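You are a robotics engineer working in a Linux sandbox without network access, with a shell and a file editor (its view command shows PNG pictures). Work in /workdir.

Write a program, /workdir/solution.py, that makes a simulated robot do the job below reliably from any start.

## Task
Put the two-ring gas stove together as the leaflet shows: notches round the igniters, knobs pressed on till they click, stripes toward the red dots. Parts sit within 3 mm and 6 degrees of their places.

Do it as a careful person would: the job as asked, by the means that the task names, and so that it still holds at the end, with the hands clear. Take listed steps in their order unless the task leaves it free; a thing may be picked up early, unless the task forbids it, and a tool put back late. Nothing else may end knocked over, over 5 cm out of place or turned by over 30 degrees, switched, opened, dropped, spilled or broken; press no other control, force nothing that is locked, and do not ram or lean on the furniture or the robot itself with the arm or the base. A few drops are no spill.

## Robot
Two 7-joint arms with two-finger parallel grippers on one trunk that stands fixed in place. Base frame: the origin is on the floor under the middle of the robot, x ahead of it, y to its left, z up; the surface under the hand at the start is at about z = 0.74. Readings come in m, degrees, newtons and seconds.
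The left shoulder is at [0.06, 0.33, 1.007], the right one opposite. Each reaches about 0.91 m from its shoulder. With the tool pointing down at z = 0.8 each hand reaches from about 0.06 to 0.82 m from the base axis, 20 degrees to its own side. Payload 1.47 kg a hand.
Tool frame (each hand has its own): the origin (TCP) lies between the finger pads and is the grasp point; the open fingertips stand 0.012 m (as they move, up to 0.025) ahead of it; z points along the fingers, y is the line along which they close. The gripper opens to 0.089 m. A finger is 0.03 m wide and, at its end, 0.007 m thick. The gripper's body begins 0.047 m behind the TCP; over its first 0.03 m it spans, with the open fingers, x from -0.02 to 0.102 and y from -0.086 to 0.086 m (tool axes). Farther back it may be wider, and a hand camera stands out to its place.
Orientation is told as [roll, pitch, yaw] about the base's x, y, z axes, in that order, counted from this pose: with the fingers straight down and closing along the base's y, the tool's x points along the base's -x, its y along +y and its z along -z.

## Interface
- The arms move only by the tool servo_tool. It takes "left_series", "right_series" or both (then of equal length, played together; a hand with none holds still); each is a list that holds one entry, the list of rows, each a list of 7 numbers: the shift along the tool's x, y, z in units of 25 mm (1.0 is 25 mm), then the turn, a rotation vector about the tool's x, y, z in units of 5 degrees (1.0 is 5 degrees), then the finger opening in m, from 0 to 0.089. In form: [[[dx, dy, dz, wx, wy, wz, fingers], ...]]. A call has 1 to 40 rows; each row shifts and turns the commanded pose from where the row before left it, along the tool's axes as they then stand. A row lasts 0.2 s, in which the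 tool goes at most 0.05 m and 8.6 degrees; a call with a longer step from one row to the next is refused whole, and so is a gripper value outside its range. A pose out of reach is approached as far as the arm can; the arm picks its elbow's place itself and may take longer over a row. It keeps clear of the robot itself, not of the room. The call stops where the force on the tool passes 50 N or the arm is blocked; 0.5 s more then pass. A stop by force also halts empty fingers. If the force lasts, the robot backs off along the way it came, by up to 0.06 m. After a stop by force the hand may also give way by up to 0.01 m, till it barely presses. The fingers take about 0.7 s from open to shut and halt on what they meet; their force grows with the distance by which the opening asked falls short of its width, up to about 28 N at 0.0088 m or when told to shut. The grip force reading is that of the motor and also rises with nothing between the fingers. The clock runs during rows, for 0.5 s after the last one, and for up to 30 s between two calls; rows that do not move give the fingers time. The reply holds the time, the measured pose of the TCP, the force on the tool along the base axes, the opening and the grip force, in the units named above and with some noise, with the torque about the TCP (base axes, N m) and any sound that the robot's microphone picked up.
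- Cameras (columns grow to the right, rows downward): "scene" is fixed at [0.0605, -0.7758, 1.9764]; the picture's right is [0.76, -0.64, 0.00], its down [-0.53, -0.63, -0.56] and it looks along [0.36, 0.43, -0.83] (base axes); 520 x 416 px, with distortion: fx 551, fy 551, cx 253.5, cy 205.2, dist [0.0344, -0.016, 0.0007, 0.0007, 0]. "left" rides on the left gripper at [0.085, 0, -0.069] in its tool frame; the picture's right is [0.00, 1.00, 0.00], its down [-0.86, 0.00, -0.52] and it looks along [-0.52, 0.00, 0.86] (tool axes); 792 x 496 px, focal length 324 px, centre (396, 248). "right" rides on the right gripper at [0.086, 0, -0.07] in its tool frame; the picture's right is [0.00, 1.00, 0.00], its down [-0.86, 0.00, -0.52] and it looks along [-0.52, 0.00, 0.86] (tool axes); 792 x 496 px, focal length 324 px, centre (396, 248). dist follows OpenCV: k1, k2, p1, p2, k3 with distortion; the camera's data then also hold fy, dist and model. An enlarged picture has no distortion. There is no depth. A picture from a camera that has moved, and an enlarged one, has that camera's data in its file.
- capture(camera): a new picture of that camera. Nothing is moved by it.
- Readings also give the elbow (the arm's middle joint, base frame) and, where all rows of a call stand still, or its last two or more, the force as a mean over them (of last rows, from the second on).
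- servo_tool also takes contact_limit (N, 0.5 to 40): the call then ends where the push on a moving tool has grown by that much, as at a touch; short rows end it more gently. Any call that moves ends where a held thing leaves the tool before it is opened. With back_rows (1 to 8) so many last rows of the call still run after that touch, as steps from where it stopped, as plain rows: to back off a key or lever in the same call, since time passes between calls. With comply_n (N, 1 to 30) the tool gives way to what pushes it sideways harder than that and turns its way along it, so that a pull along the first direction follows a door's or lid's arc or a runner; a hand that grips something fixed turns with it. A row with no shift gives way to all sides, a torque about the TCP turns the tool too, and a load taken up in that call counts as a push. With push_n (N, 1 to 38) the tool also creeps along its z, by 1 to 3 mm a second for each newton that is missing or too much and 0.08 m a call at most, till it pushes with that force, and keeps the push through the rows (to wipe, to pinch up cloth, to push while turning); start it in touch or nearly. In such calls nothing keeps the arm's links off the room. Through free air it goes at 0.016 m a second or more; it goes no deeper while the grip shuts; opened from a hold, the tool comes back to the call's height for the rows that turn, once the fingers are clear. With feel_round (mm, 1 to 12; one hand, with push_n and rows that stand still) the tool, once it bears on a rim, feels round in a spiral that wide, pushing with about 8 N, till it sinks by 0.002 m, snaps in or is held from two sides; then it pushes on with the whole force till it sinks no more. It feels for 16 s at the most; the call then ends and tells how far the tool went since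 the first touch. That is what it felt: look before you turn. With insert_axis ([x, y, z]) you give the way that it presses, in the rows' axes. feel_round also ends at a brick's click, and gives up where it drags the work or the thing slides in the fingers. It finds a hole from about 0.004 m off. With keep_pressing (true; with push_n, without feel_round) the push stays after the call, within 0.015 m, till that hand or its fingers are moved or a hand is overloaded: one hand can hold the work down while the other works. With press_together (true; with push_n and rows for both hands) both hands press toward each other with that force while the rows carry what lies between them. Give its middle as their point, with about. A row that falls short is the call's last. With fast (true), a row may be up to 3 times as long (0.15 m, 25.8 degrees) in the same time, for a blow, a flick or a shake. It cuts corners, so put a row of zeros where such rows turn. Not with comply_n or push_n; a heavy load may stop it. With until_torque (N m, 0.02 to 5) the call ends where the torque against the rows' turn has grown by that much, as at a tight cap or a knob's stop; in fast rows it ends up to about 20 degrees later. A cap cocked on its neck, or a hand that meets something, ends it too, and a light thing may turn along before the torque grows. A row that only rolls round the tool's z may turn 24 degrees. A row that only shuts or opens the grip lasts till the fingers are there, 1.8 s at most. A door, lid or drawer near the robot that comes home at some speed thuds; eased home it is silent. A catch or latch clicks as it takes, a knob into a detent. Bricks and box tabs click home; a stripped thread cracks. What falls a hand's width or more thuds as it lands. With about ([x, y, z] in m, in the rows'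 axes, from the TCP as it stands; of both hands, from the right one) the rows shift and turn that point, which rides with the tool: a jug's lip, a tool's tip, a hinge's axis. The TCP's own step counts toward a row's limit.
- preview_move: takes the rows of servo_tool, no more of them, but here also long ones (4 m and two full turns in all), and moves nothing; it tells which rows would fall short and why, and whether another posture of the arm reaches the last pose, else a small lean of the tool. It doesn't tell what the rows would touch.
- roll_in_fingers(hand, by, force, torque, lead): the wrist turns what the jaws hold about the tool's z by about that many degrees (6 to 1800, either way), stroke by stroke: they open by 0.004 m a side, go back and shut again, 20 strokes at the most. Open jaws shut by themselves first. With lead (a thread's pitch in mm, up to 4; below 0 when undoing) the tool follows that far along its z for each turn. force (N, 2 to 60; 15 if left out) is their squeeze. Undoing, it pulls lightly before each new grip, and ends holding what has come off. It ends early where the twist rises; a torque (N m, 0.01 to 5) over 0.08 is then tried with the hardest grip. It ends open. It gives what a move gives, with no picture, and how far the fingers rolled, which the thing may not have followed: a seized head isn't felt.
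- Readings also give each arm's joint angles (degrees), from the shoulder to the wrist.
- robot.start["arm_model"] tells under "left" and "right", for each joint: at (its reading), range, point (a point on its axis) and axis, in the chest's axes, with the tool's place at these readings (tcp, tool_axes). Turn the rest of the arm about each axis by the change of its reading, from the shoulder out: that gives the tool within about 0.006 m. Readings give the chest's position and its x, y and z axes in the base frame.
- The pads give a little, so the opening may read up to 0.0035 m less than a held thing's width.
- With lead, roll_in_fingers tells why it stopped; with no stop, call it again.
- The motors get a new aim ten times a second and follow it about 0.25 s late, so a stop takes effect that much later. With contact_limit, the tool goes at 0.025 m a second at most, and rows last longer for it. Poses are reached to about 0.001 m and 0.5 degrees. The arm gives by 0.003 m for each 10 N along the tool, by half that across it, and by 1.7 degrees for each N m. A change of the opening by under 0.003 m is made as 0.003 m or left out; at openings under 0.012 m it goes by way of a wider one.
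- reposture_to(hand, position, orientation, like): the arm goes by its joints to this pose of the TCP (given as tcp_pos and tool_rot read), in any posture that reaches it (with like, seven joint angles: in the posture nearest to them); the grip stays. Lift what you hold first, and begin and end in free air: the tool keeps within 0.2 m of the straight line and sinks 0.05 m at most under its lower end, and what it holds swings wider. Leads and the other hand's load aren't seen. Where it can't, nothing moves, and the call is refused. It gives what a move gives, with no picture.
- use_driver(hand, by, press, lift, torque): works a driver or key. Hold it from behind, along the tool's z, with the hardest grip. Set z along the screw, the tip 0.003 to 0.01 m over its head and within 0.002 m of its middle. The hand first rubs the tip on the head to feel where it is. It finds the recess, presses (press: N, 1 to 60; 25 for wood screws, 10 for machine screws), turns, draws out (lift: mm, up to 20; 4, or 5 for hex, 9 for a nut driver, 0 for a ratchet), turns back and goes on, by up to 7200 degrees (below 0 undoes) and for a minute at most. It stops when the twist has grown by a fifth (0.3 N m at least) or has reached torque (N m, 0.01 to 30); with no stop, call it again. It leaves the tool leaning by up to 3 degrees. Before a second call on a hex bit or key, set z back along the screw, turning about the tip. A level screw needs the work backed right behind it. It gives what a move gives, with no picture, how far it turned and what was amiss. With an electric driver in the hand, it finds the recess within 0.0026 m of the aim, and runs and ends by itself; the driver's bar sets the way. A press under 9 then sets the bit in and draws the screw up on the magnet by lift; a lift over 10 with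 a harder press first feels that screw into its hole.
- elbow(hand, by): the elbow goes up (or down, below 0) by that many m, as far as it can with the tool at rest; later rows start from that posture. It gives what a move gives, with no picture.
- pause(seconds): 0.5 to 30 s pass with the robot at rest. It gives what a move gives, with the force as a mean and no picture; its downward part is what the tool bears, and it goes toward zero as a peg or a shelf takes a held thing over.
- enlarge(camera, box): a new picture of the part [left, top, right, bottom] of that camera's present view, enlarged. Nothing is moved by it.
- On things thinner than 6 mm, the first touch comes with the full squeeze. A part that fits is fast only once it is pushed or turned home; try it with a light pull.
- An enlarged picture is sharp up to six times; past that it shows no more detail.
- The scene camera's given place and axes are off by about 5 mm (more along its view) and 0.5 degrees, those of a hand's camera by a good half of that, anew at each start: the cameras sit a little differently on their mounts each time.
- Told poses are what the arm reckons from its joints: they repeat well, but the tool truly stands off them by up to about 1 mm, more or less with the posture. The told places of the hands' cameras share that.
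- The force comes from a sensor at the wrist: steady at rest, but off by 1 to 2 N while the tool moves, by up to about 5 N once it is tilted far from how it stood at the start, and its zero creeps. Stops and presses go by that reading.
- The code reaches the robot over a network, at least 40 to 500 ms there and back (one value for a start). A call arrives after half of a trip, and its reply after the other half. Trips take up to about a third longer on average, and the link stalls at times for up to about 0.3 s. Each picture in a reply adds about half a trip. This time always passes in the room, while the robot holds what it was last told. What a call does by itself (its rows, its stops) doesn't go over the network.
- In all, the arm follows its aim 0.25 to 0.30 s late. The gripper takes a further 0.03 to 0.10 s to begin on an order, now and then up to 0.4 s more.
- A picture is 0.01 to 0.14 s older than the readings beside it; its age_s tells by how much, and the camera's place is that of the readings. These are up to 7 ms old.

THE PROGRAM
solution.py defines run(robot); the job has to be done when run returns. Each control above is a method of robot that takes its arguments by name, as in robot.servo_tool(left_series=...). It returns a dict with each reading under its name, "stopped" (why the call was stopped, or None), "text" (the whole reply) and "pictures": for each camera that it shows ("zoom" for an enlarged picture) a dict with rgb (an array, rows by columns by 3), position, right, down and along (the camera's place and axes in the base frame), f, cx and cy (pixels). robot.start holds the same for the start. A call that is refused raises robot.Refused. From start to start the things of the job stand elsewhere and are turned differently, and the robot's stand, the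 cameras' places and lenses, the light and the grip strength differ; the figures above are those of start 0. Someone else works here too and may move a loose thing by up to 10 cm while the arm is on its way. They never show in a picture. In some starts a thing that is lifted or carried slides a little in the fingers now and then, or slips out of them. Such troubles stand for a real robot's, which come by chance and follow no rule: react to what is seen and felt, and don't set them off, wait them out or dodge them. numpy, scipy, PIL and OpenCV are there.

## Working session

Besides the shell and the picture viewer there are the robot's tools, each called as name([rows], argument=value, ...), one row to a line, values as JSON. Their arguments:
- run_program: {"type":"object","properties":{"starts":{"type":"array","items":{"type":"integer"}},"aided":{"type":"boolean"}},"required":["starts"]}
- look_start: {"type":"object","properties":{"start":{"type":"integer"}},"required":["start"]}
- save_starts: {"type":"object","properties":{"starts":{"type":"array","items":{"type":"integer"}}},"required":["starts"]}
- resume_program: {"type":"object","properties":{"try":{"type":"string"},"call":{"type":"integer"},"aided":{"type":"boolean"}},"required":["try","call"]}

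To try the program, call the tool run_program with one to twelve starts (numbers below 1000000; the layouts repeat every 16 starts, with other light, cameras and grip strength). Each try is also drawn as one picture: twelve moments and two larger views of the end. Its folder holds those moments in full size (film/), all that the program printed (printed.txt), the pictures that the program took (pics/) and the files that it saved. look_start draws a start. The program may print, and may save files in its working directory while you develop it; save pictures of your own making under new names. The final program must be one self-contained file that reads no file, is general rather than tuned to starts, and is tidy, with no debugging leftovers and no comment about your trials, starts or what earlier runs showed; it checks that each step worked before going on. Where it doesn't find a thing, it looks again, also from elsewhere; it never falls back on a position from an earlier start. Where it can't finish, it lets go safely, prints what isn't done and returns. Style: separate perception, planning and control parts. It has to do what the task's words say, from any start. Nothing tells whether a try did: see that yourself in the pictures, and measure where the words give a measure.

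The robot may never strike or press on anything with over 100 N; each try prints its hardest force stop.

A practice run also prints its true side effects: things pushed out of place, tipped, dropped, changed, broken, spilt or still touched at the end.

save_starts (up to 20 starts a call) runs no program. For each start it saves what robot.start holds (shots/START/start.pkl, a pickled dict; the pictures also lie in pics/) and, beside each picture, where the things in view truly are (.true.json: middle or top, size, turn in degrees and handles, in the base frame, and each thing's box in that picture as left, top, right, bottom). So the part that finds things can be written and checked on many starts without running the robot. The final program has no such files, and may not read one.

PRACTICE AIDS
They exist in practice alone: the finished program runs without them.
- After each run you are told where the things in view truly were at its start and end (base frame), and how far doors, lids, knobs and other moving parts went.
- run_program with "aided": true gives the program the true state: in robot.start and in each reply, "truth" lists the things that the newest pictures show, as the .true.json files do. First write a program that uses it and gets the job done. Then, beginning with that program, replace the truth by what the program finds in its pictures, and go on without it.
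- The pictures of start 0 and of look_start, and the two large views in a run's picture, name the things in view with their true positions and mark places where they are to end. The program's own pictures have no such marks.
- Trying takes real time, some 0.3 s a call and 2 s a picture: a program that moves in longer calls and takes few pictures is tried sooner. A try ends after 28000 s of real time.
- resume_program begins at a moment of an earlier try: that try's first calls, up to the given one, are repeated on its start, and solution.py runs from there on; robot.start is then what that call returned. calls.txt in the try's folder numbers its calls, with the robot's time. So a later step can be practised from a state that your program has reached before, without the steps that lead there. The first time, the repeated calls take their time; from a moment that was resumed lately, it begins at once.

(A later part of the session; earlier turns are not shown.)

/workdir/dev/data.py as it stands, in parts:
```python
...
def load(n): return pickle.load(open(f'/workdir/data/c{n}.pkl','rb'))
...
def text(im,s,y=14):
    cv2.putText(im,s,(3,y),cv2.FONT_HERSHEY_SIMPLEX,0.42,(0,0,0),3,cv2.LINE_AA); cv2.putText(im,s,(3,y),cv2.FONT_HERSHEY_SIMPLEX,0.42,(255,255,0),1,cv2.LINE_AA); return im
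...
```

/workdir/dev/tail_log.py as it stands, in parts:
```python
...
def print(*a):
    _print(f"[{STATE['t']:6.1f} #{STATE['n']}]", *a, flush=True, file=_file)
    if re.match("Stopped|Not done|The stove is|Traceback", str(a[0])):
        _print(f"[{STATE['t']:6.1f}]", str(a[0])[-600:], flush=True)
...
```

View /tmp/final_sheet.png

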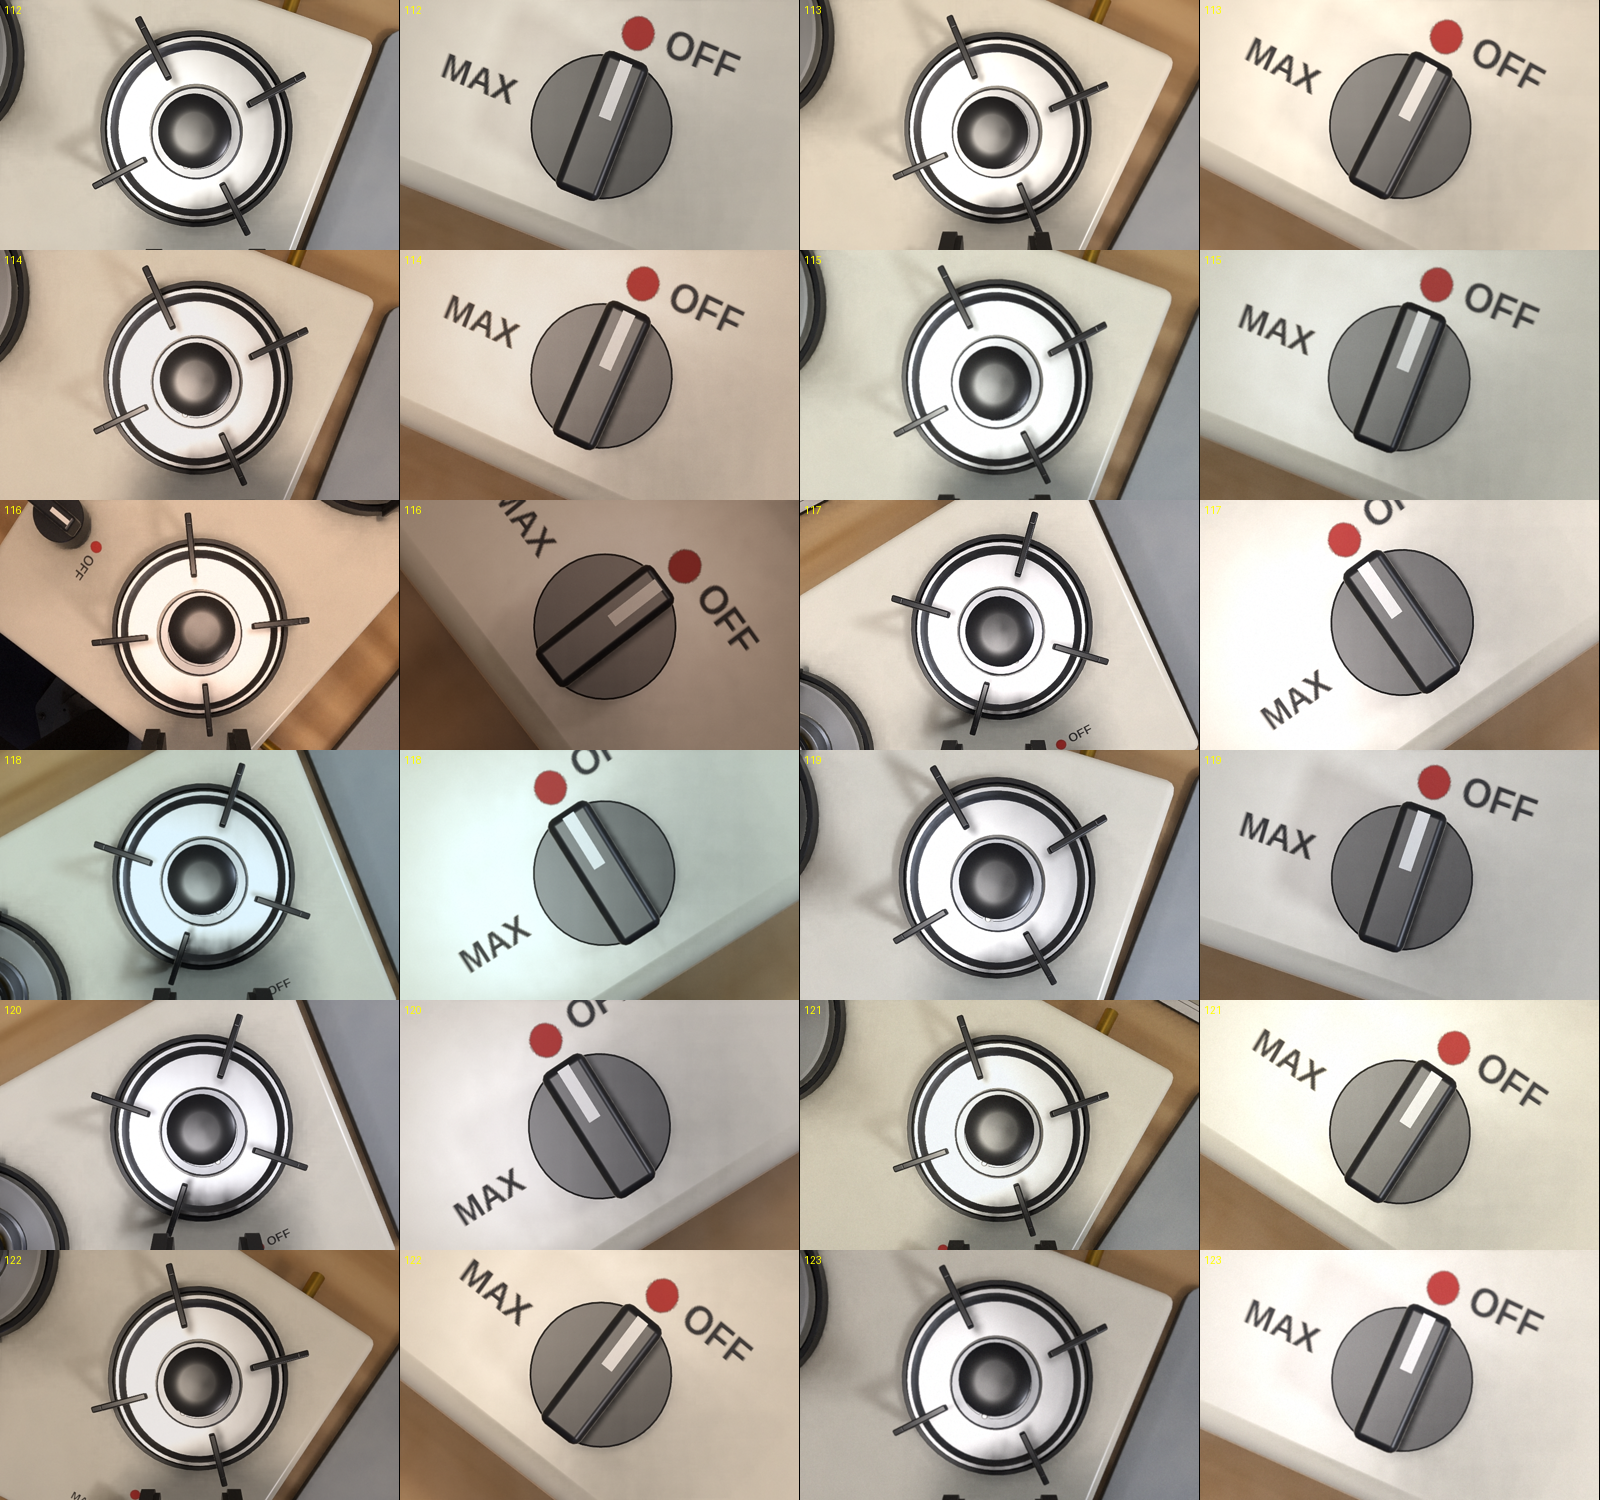

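```bash
cd /workdir && cmp solution.py runs/043_start112/solution.py && echo "same file as tried" && python3 - <<'E'
import numpy as np
# end truth as printed by run 043: stove (x,y,yaw); large: dish, head(+yaw), lid, support(+yaw), knob(+yaw); small: the same
T={
112:((.627,-.05,-90),[(.645,.042),(.646,.043,-90),(.647,.043),(.645,.043,-90),(.523,.043,-90)],[(.646,-.143),(.646,-.142,-90),(.646,-.142),(.645,-.143,180),(.523,-.143,-90)]),
113:((.627,0,-90),[(.646,.093),(.646,.093,-90),(.646,.092),(.646,.093,-90),(.523,.093,-90)],[(.646,-.093),(.645,-.092,-90),(.645,-.091),(.646,-.094,90),(.523,-.093,-90)]),
114:((.677,0,-90),[(.696,.093),(.696,.093,-90),(.697,.094),(.697,.094,-180),(.573,.093,-90)],[(.695,-.093),(.696,-.093,-90),(.697,-.092),(.696,-.094,90),(.573,-.093,-90)]),
115:((.627,-.05,-90),[(.646,.042),(.646,.043,-90),(.646,.043),(.646,.042,90),(.523,.043,-90)],[(.645,-.143),(.644,-.143,-90),(.645,-.142),(.646,-.143,0),(.523,-.143,-90)]),
116:((.495,-.03,-180),[(.589,-.048),(.588,-.05,-180),(.589,-.051),(.589,-.048,0),(.588,.073,-180)],[(.402,-.048),(.403,-.049,180),(.404,-.048),(.402,-.048,0),(.402,.073,-180)]),
117:((.627,.1,-90),[(.646,.193),(.646,.193,-90),(.647,.193),(.645,.193,180),(.523,.193,-89)],[(.645,.007),(.645,.008,-90),(.645,.008),(.645,.006,0),(.523,.007,-90)]),
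118:((.676,.1,-90),[(.695,.193),(.696,.193,-90),(.696,.192),(.695,.193,-90),(.573,.193,-90)],[(.695,.007),(.696,.007,-90),(.697,.008),(.696,.007,90),(.573,.007,-89)]),
119:((.673,-.047,-89),[(.691,.047),(.69,.047,-88),(.691,.046),(.69,.047,1),(.567,.044,-89)],[(.694,-.139),(.694,-.139,-89),(.695,-.138),(.695,-.139,1),(.571,-.142,-89)]),
120:((.668,.1,-91),[(.688,.193),(.688,.193,-91),(.69,.193),(.688,.193,89),(.565,.195,-91)],[(.684,.007),(.685,.007,-91),(.686,.008),(.685,.008,89),(.563,.009,-90)]),
121:((.527,0,-90),[(.545,.092),(.546,.093,-90),(.546,.093),(.545,.093,0),(.423,.093,-90)],[(.545,-.093),(.546,-.093,-90),(.547,-.093),(.546,-.093,-90),(.423,-.093,-90)]),
122:((.526,.05,-90),[(.545,.143),(.546,.143,-89),(.547,.142),(.546,.143,180),(.423,.143,-90)],[(.546,-.043),(.546,-.042,-90),(.546,-.041),(.546,-.042,90),(.423,-.043,-90)]),
123:((.577,-.05,-90),[(.595,.042),(.596,.043,-90),(.597,.042),(.595,.042,-180),(.473,.043,-90)],[(.596,-.143),(.596,-.143,-90),(.597,-.142),(.597,-.144,0),(.473,-.143,-90)]),
}
for s,((x,y,yaw),L,S) in T.items():
    a=np.radians(yaw+90); R=np.array([[np.cos(a),-np.sin(a)],[np.sin(a),np.cos(a)]])
    d=[];r=[]
    for sign,ps in((1,L),(-1,S)):
        for i,p in enumerate(ps):
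            want=np.array([x,y])+R@((-.1035 if i==4 else .019),sign*.093)
            d.append(1000*np.linalg.norm(np.array(p[:2])-want))
            if len(p)==3:
                per=90 if i==3 else 360
                r.append(abs((p[2]-yaw+per/2)%per-per/2))
    print(s,'max off %.1f mm, %.0f deg'%(max(d),max(r)))
E
for s in 114 119 122; do echo == $s; grep -n "capture\|enlarge" runs/043_start$s/calls.txt | wc -l; ls runs/043_start$s/pics/*.png | wc -l; done; head -3 runs/043_start114/calls.txt; ls runs/043_start114/pics | head -12; cat runs/043_start114/pics/$(ls runs/043_start114/pics | grep zoom.json | head -1) | head -c 700
```

```text
same file as tried
112 max off 1.4 mm, 0 deg
113 max off 2.2 mm, 0 deg
114 max off 1.4 mm, 0 deg
115 max off 2.0 mm, 0 deg
116 max off 2.2 mm, 0 deg
117 max off 1.4 mm, 1 deg
118 max off 2.2 mm, 1 deg
119 max off 2.2 mm, 1 deg
120 max off 1.5 mm, 1 deg
121 max off 1.4 mm, 0 deg
122 max off 2.2 mm, 1 deg
123 max off 1.4 mm, 0 deg
== 114
113
116
== 119
125
128
== 122
107
110
1 3.9 s reposture_to
2 7.4 s reposture_to
3 8.6 s reposture_to
000_left.json
000_left.png
000_right.json
000_right.png
000_scene.json
000_scene.png
006_left.json
006_left.png
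010_left.json
010_left.png
013_left.json
013_left.png
{"position": [0.5088, 0.414, 1.0028], "right": [0.1771, -0.9842, 0.0043], "down": [-0.9653, -0.1728, 0.1957], "along": [-0.1919, -0.0388, -0.9806], "f": 834.5, "cx": 399.9, "cy": 436.3, "age_s": 0.026}
```

```bash
cd /workdir && python3 - <<'E'
import glob, json, numpy as np
from PIL import Image, ImageDraw
St={112:(.627,-.05,-90),113:(.627,0,-90),114:(.677,0,-90),115:(.627,-.05,-90),116:(.495,-.03,-180),117:(.627,.1,-90),118:(.676,.1,-90),119:(.673,-.047,-89),120:(.668,.1,-91),121:(.527,0,-90),122:(.526,.05,-90),123:(.577,-.05,-90)}
def proj(j,P):
    d=np.atleast_2d(P)-j['position']; z=d@j['along']
    return np.c_[j['cx']+j['f']*(d@j['right'])/z, j['cy']+j['f']*(d@j['down'])/z]
W,H=264,166
sheet=Image.new('RGB',(W*6,H*4))
k=0
for s,(x,y,yaw) in St.items():
    a=np.radians(yaw+90); R=np.array([[np.cos(a),-np.sin(a)],[np.sin(a),np.cos(a)]])
    for sign,r in((1,.020),(-1,.0153)):
        c=np.r_[np.array([x,y])+R@(.019,sign*.093),0.8225]
        t=np.linspace(0,2*np.pi,24,endpoint=False); ring=c+np.c_[r*np.cos(t),r*np.sin(t),0*t]
        best=(-9,None)
        for f in sorted(glob.glob(f'runs/043_start{s}/pics/*_zoom.json')):
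            j=json.load(open(f)); im=Image.open(f[:-4]+'png').convert('RGB'); w,h=im.size
            p=proj(j,c)[0]
            if np.hypot(p[0]-w/2,p[1]-h/2)>0.2*h: continue
            q=proj(j,ring).round().astype(int)
            if q.min()<0 or q[:,0].max()>=w or q[:,1].max()>=h: continue
            v=np.asarray(im).astype(float)[q[:,1],q[:,0]]
            score=np.median((v[:,0]-v[:,2]))
            if score>best[0]: best=(score,im,f)
        im=best[1].resize((W,H)); ImageDraw.Draw(im).text((3,3),f'{s} {"L" if sign>0 else "S"} {best[2][-13:-10]}',fill=(255,0,0))
        sheet.paste(im,((k%6)*W,(k//6)*H)); k+=1
sheet.save('/tmp/rings_sheet.png')
E
for s in 114 119 122; do echo == $s; grep -i "^Trouble" runs/043_start$s/printed.txt; done; sed -n 55,150p runs/043_start122/calls.txt | awk '{printf "%s:%s ", $1, substr($4,1,4)}'
```

```text
== 114
Trouble with the small burner head: the fingers closed to 0.0 mm instead of 46.8.
Trouble with the large burner lid: it slipped out of the fingers.
== 119
Trouble with the drip dish of the large burner: the fingers closed to 0.0 mm instead of 4.2.
Trouble with the drip dish of the large burner: it slipped out of the fingers.
Trouble with the drip dish of the large burner: it slipped out of the fingers.
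== 122
Trouble with the small burner head: the fingers closed to 0.0 mm instead of 46.8.
55:capt 56:repo 57:paus 58:capt 59:repo 60:paus 61:capt 62:repo 63:paus 64:capt 65:repo 66:paus 67:capt 68:enla 69:repo 70:serv 71:paus 72:enla 73:serv 74:serv 75:serv 76:serv 77:repo 78:paus 79:enla 80:enla 81:serv 82:serv 83:serv 84:serv 85:serv 86:paus 87:enla 88:repo 89:repo 90:paus 91:capt 92:enla 93:repo 94:serv 95:paus 96:enla 97:serv 98:serv 99:serv 100:serv 101:repo 102:paus 103:enla 104:enla 105:serv 106:serv 107:serv 108:serv 109:serv 110:serv 111:serv 112:serv 113:paus 114:enla 115:repo 116:repo 117:paus 118:capt 119:enla 120:repo 121:serv 122:paus 123:enla 124:serv 125:serv 126:serv 127:serv 128:repo 129:paus 130:enla 131:enla 132:serv 133:serv 134:serv 135:serv 136:serv 137:serv 138:serv 139:paus 140:enla 141:repo 142:repo 143:paus 144:capt 145:enla 146:repo 147:serv 148:paus 149:enla 150:serv 
```

View /tmp/rings_sheet.png

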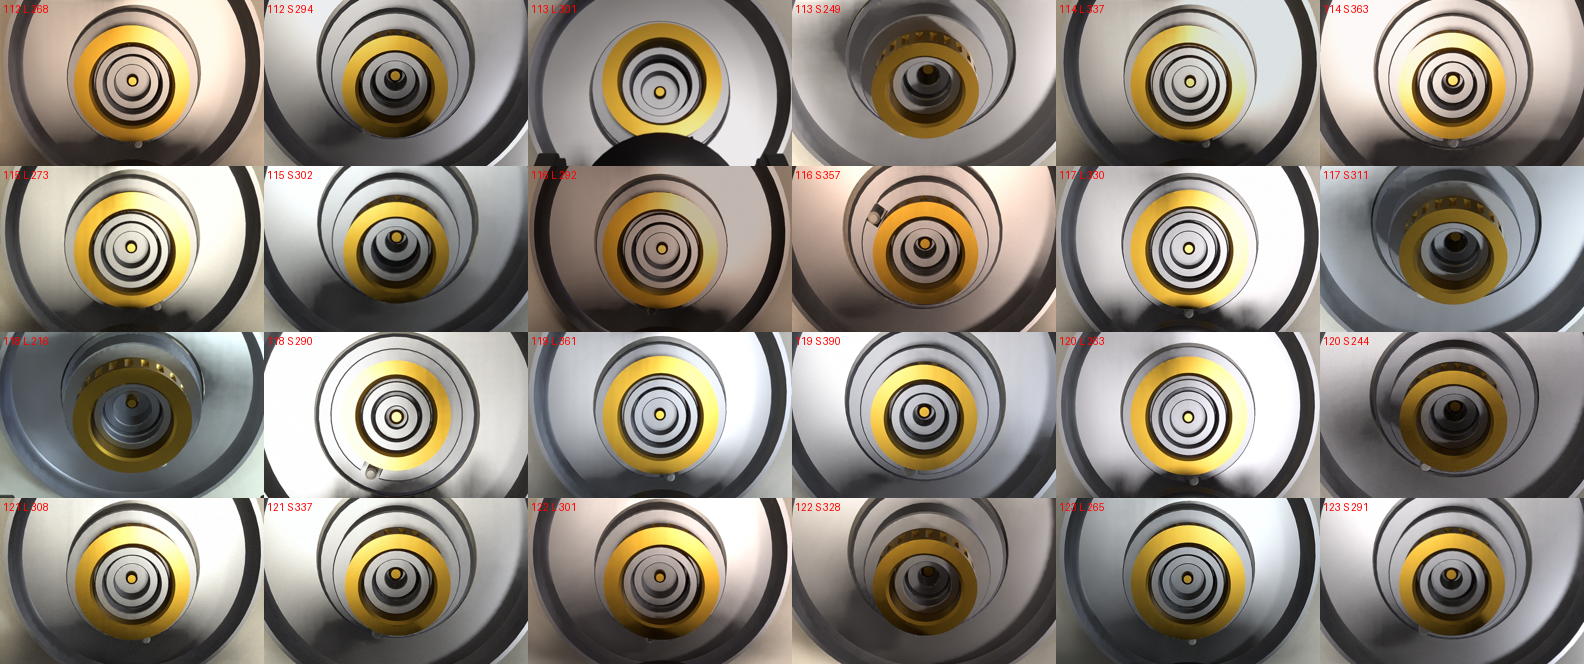

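```bash
cd /workdir && python3 - <<'E'
import glob, json, numpy as np, re
from PIL import Image, ImageDraw
cases={114:(.612,-.272,.757),119:(.573,.362,.755),122:(.492,-.219,.757)}
def proj(j,P):
    d=np.atleast_2d(P)-j['position']; z=d@j['along']
    return np.c_[j['cx']+j['f']*(d@j['right'])/z, j['cy']+j['f']*(d@j['down'])/z]
W,H=400,250
sheet=Image.new('RGB',(W*4,H*3))
for r,(s,P) in enumerate(cases.items()):
    calls=[l.split() for l in open(f'runs/043_start{s}/calls.txt')]
    shots=[(int(c[0]),c[3]) for c in calls if c[3] in('capture','enlarge')]
    pics=[f for f in sorted(glob.glob(f'runs/043_start{s}/pics/*.png')) if '/000_' not in f]
    assert len(shots)==len(pics)
    # the first zoom aimed at the part's start place, after which the next picture is a wide one
    idx=None
    for i,f in enumerate(pics[:-2]):
        if 'zoom' in f and 'zoom' not in pics[i+1] and 'zoom' in pics[i-1] and 'zoom' not in pics[i-2]:
            j=json.load(open(f[:-3]+'json')); p=proj(j,np.array(P))[0]; w,h=Image.open(f).size
            if 0<p[0]<w and 0<p[1]<h: idx=i;break
    print(s,idx,[ (shots[k],pics[k][-12:]) for k in range(idx-2,idx+2)])
    for c,k in enumerate(range(idx-2,idx+2)):
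        j=json.load(open(pics[k][:-3]+'json')); im=Image.open(pics[k]).convert('RGB'); d=ImageDraw.Draw(im)
        p=proj(j,np.array(P))[0]; d.ellipse([p[0]-8,p[1]-8,p[0]+8,p[1]+8],outline=(255,0,255),width=4)
        im=im.resize((W,H)); ImageDraw.Draw(im).text((3,3),f'{s} call {shots[k][0]}',fill=(255,0,0)); sheet.paste(im,(c*W,r*H))
sheet.save('/tmp/empty_sheet.png')
E
```

```text
114 40 [((143, 'capture'), '68_right.png'), ((144, 'enlarge'), '169_zoom.png'), ((148, 'enlarge'), '174_zoom.png'), ((157, 'capture'), '84_right.png')]
119 22 [((67, 'capture'), '082_left.png'), ((68, 'enlarge'), '083_zoom.png'), ((72, 'enlarge'), '088_zoom.png'), ((81, 'capture'), '099_left.png')]
122 40 [((144, 'capture'), '71_right.png'), ((145, 'enlarge'), '172_zoom.png'), ((149, 'enlarge'), '176_zoom.png'), ((158, 'capture'), '86_right.png')]
```

View /tmp/empty_sheet.png

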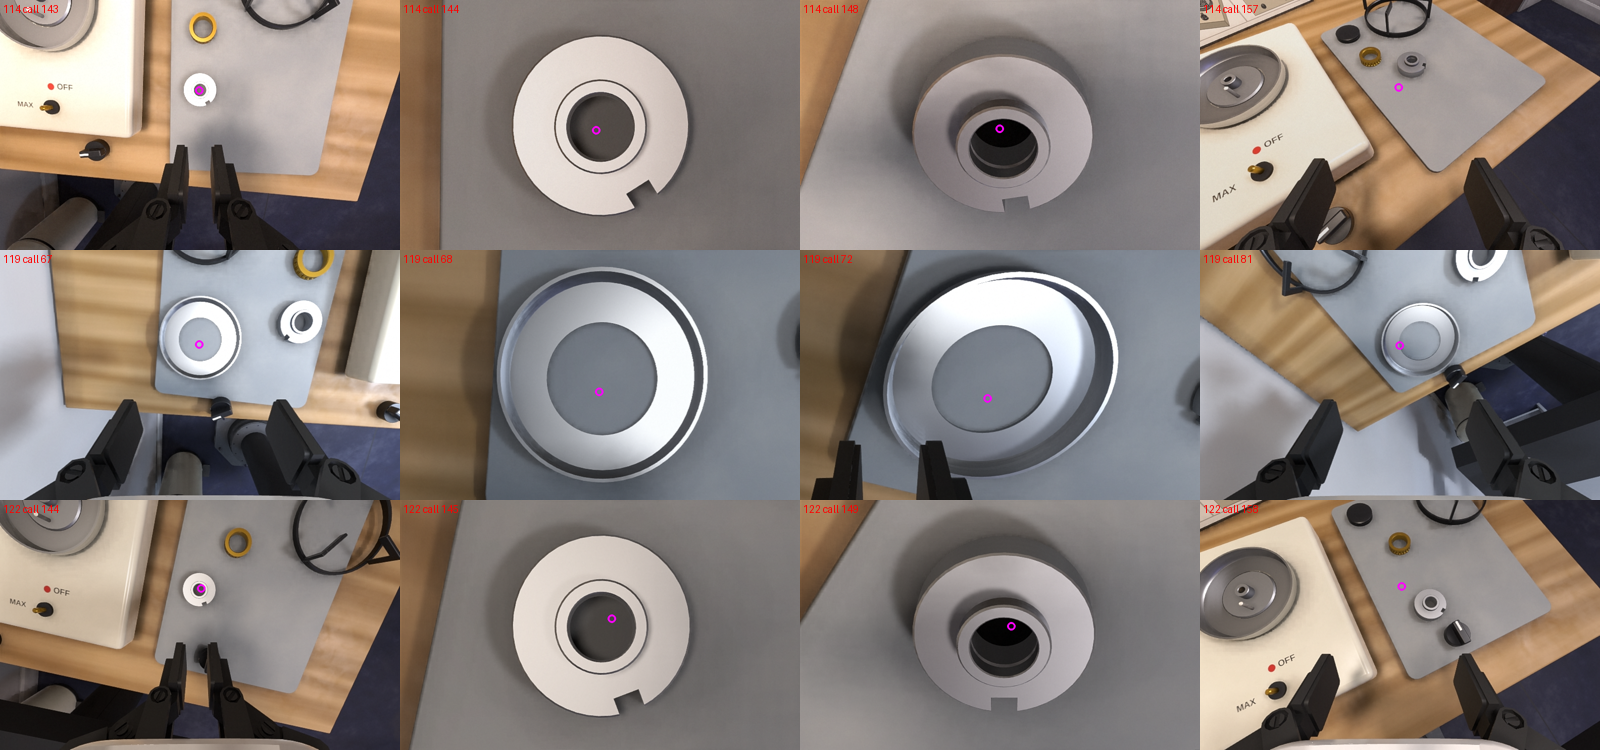

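```bash
cd /workdir && for d in runs/0[3-4]*; do echo "$(basename $d) $(grep -E 'The stove is together|Not done' $d/printed.txt | tail -1 | cut -c1-60)"; done | awk '{k=substr($1,1,3); n[k]++; if($2=="The")ok[k]++; else bad[k]=bad[k]" "$1} END{for(k in n) print k, n[k], ok[k]+0, bad[k]}' | sort; cmp solution.py runs/043_start123/solution.py && echo "final file is the one tried"; mkdir -p bak/final && cp solution.py bak/final/
```

```text
030 8 0  030_start65 030_start66 030_start67 030_start68 030_start69 030_start70 030_start71 030_start72
031 2 0  031_start73 031_start75
032 1 0  032_start73
033 1 0  033_start73
034 4 0  034_start81 034_start82 034_start84 034_start87
035 1 0  035_start81
036 1 0  036_start81
037 12 0  037_start88 037_start89 037_start90 037_start91 037_start92 037_start93 037_start94 037_start95 037_start96 037_start97 037_start98 037_start99
038 1 0  038_start93
039 1 0  039_start93
040 1 0  040_start62
041 12 0  041_start100 041_start101 041_start102 041_start103 041_start104 041_start105 041_start106 041_start107 041_start108 041_start109 041_start110 041_start111
042 1 0  042_start108
043 12 12 
final file is the one tried
```

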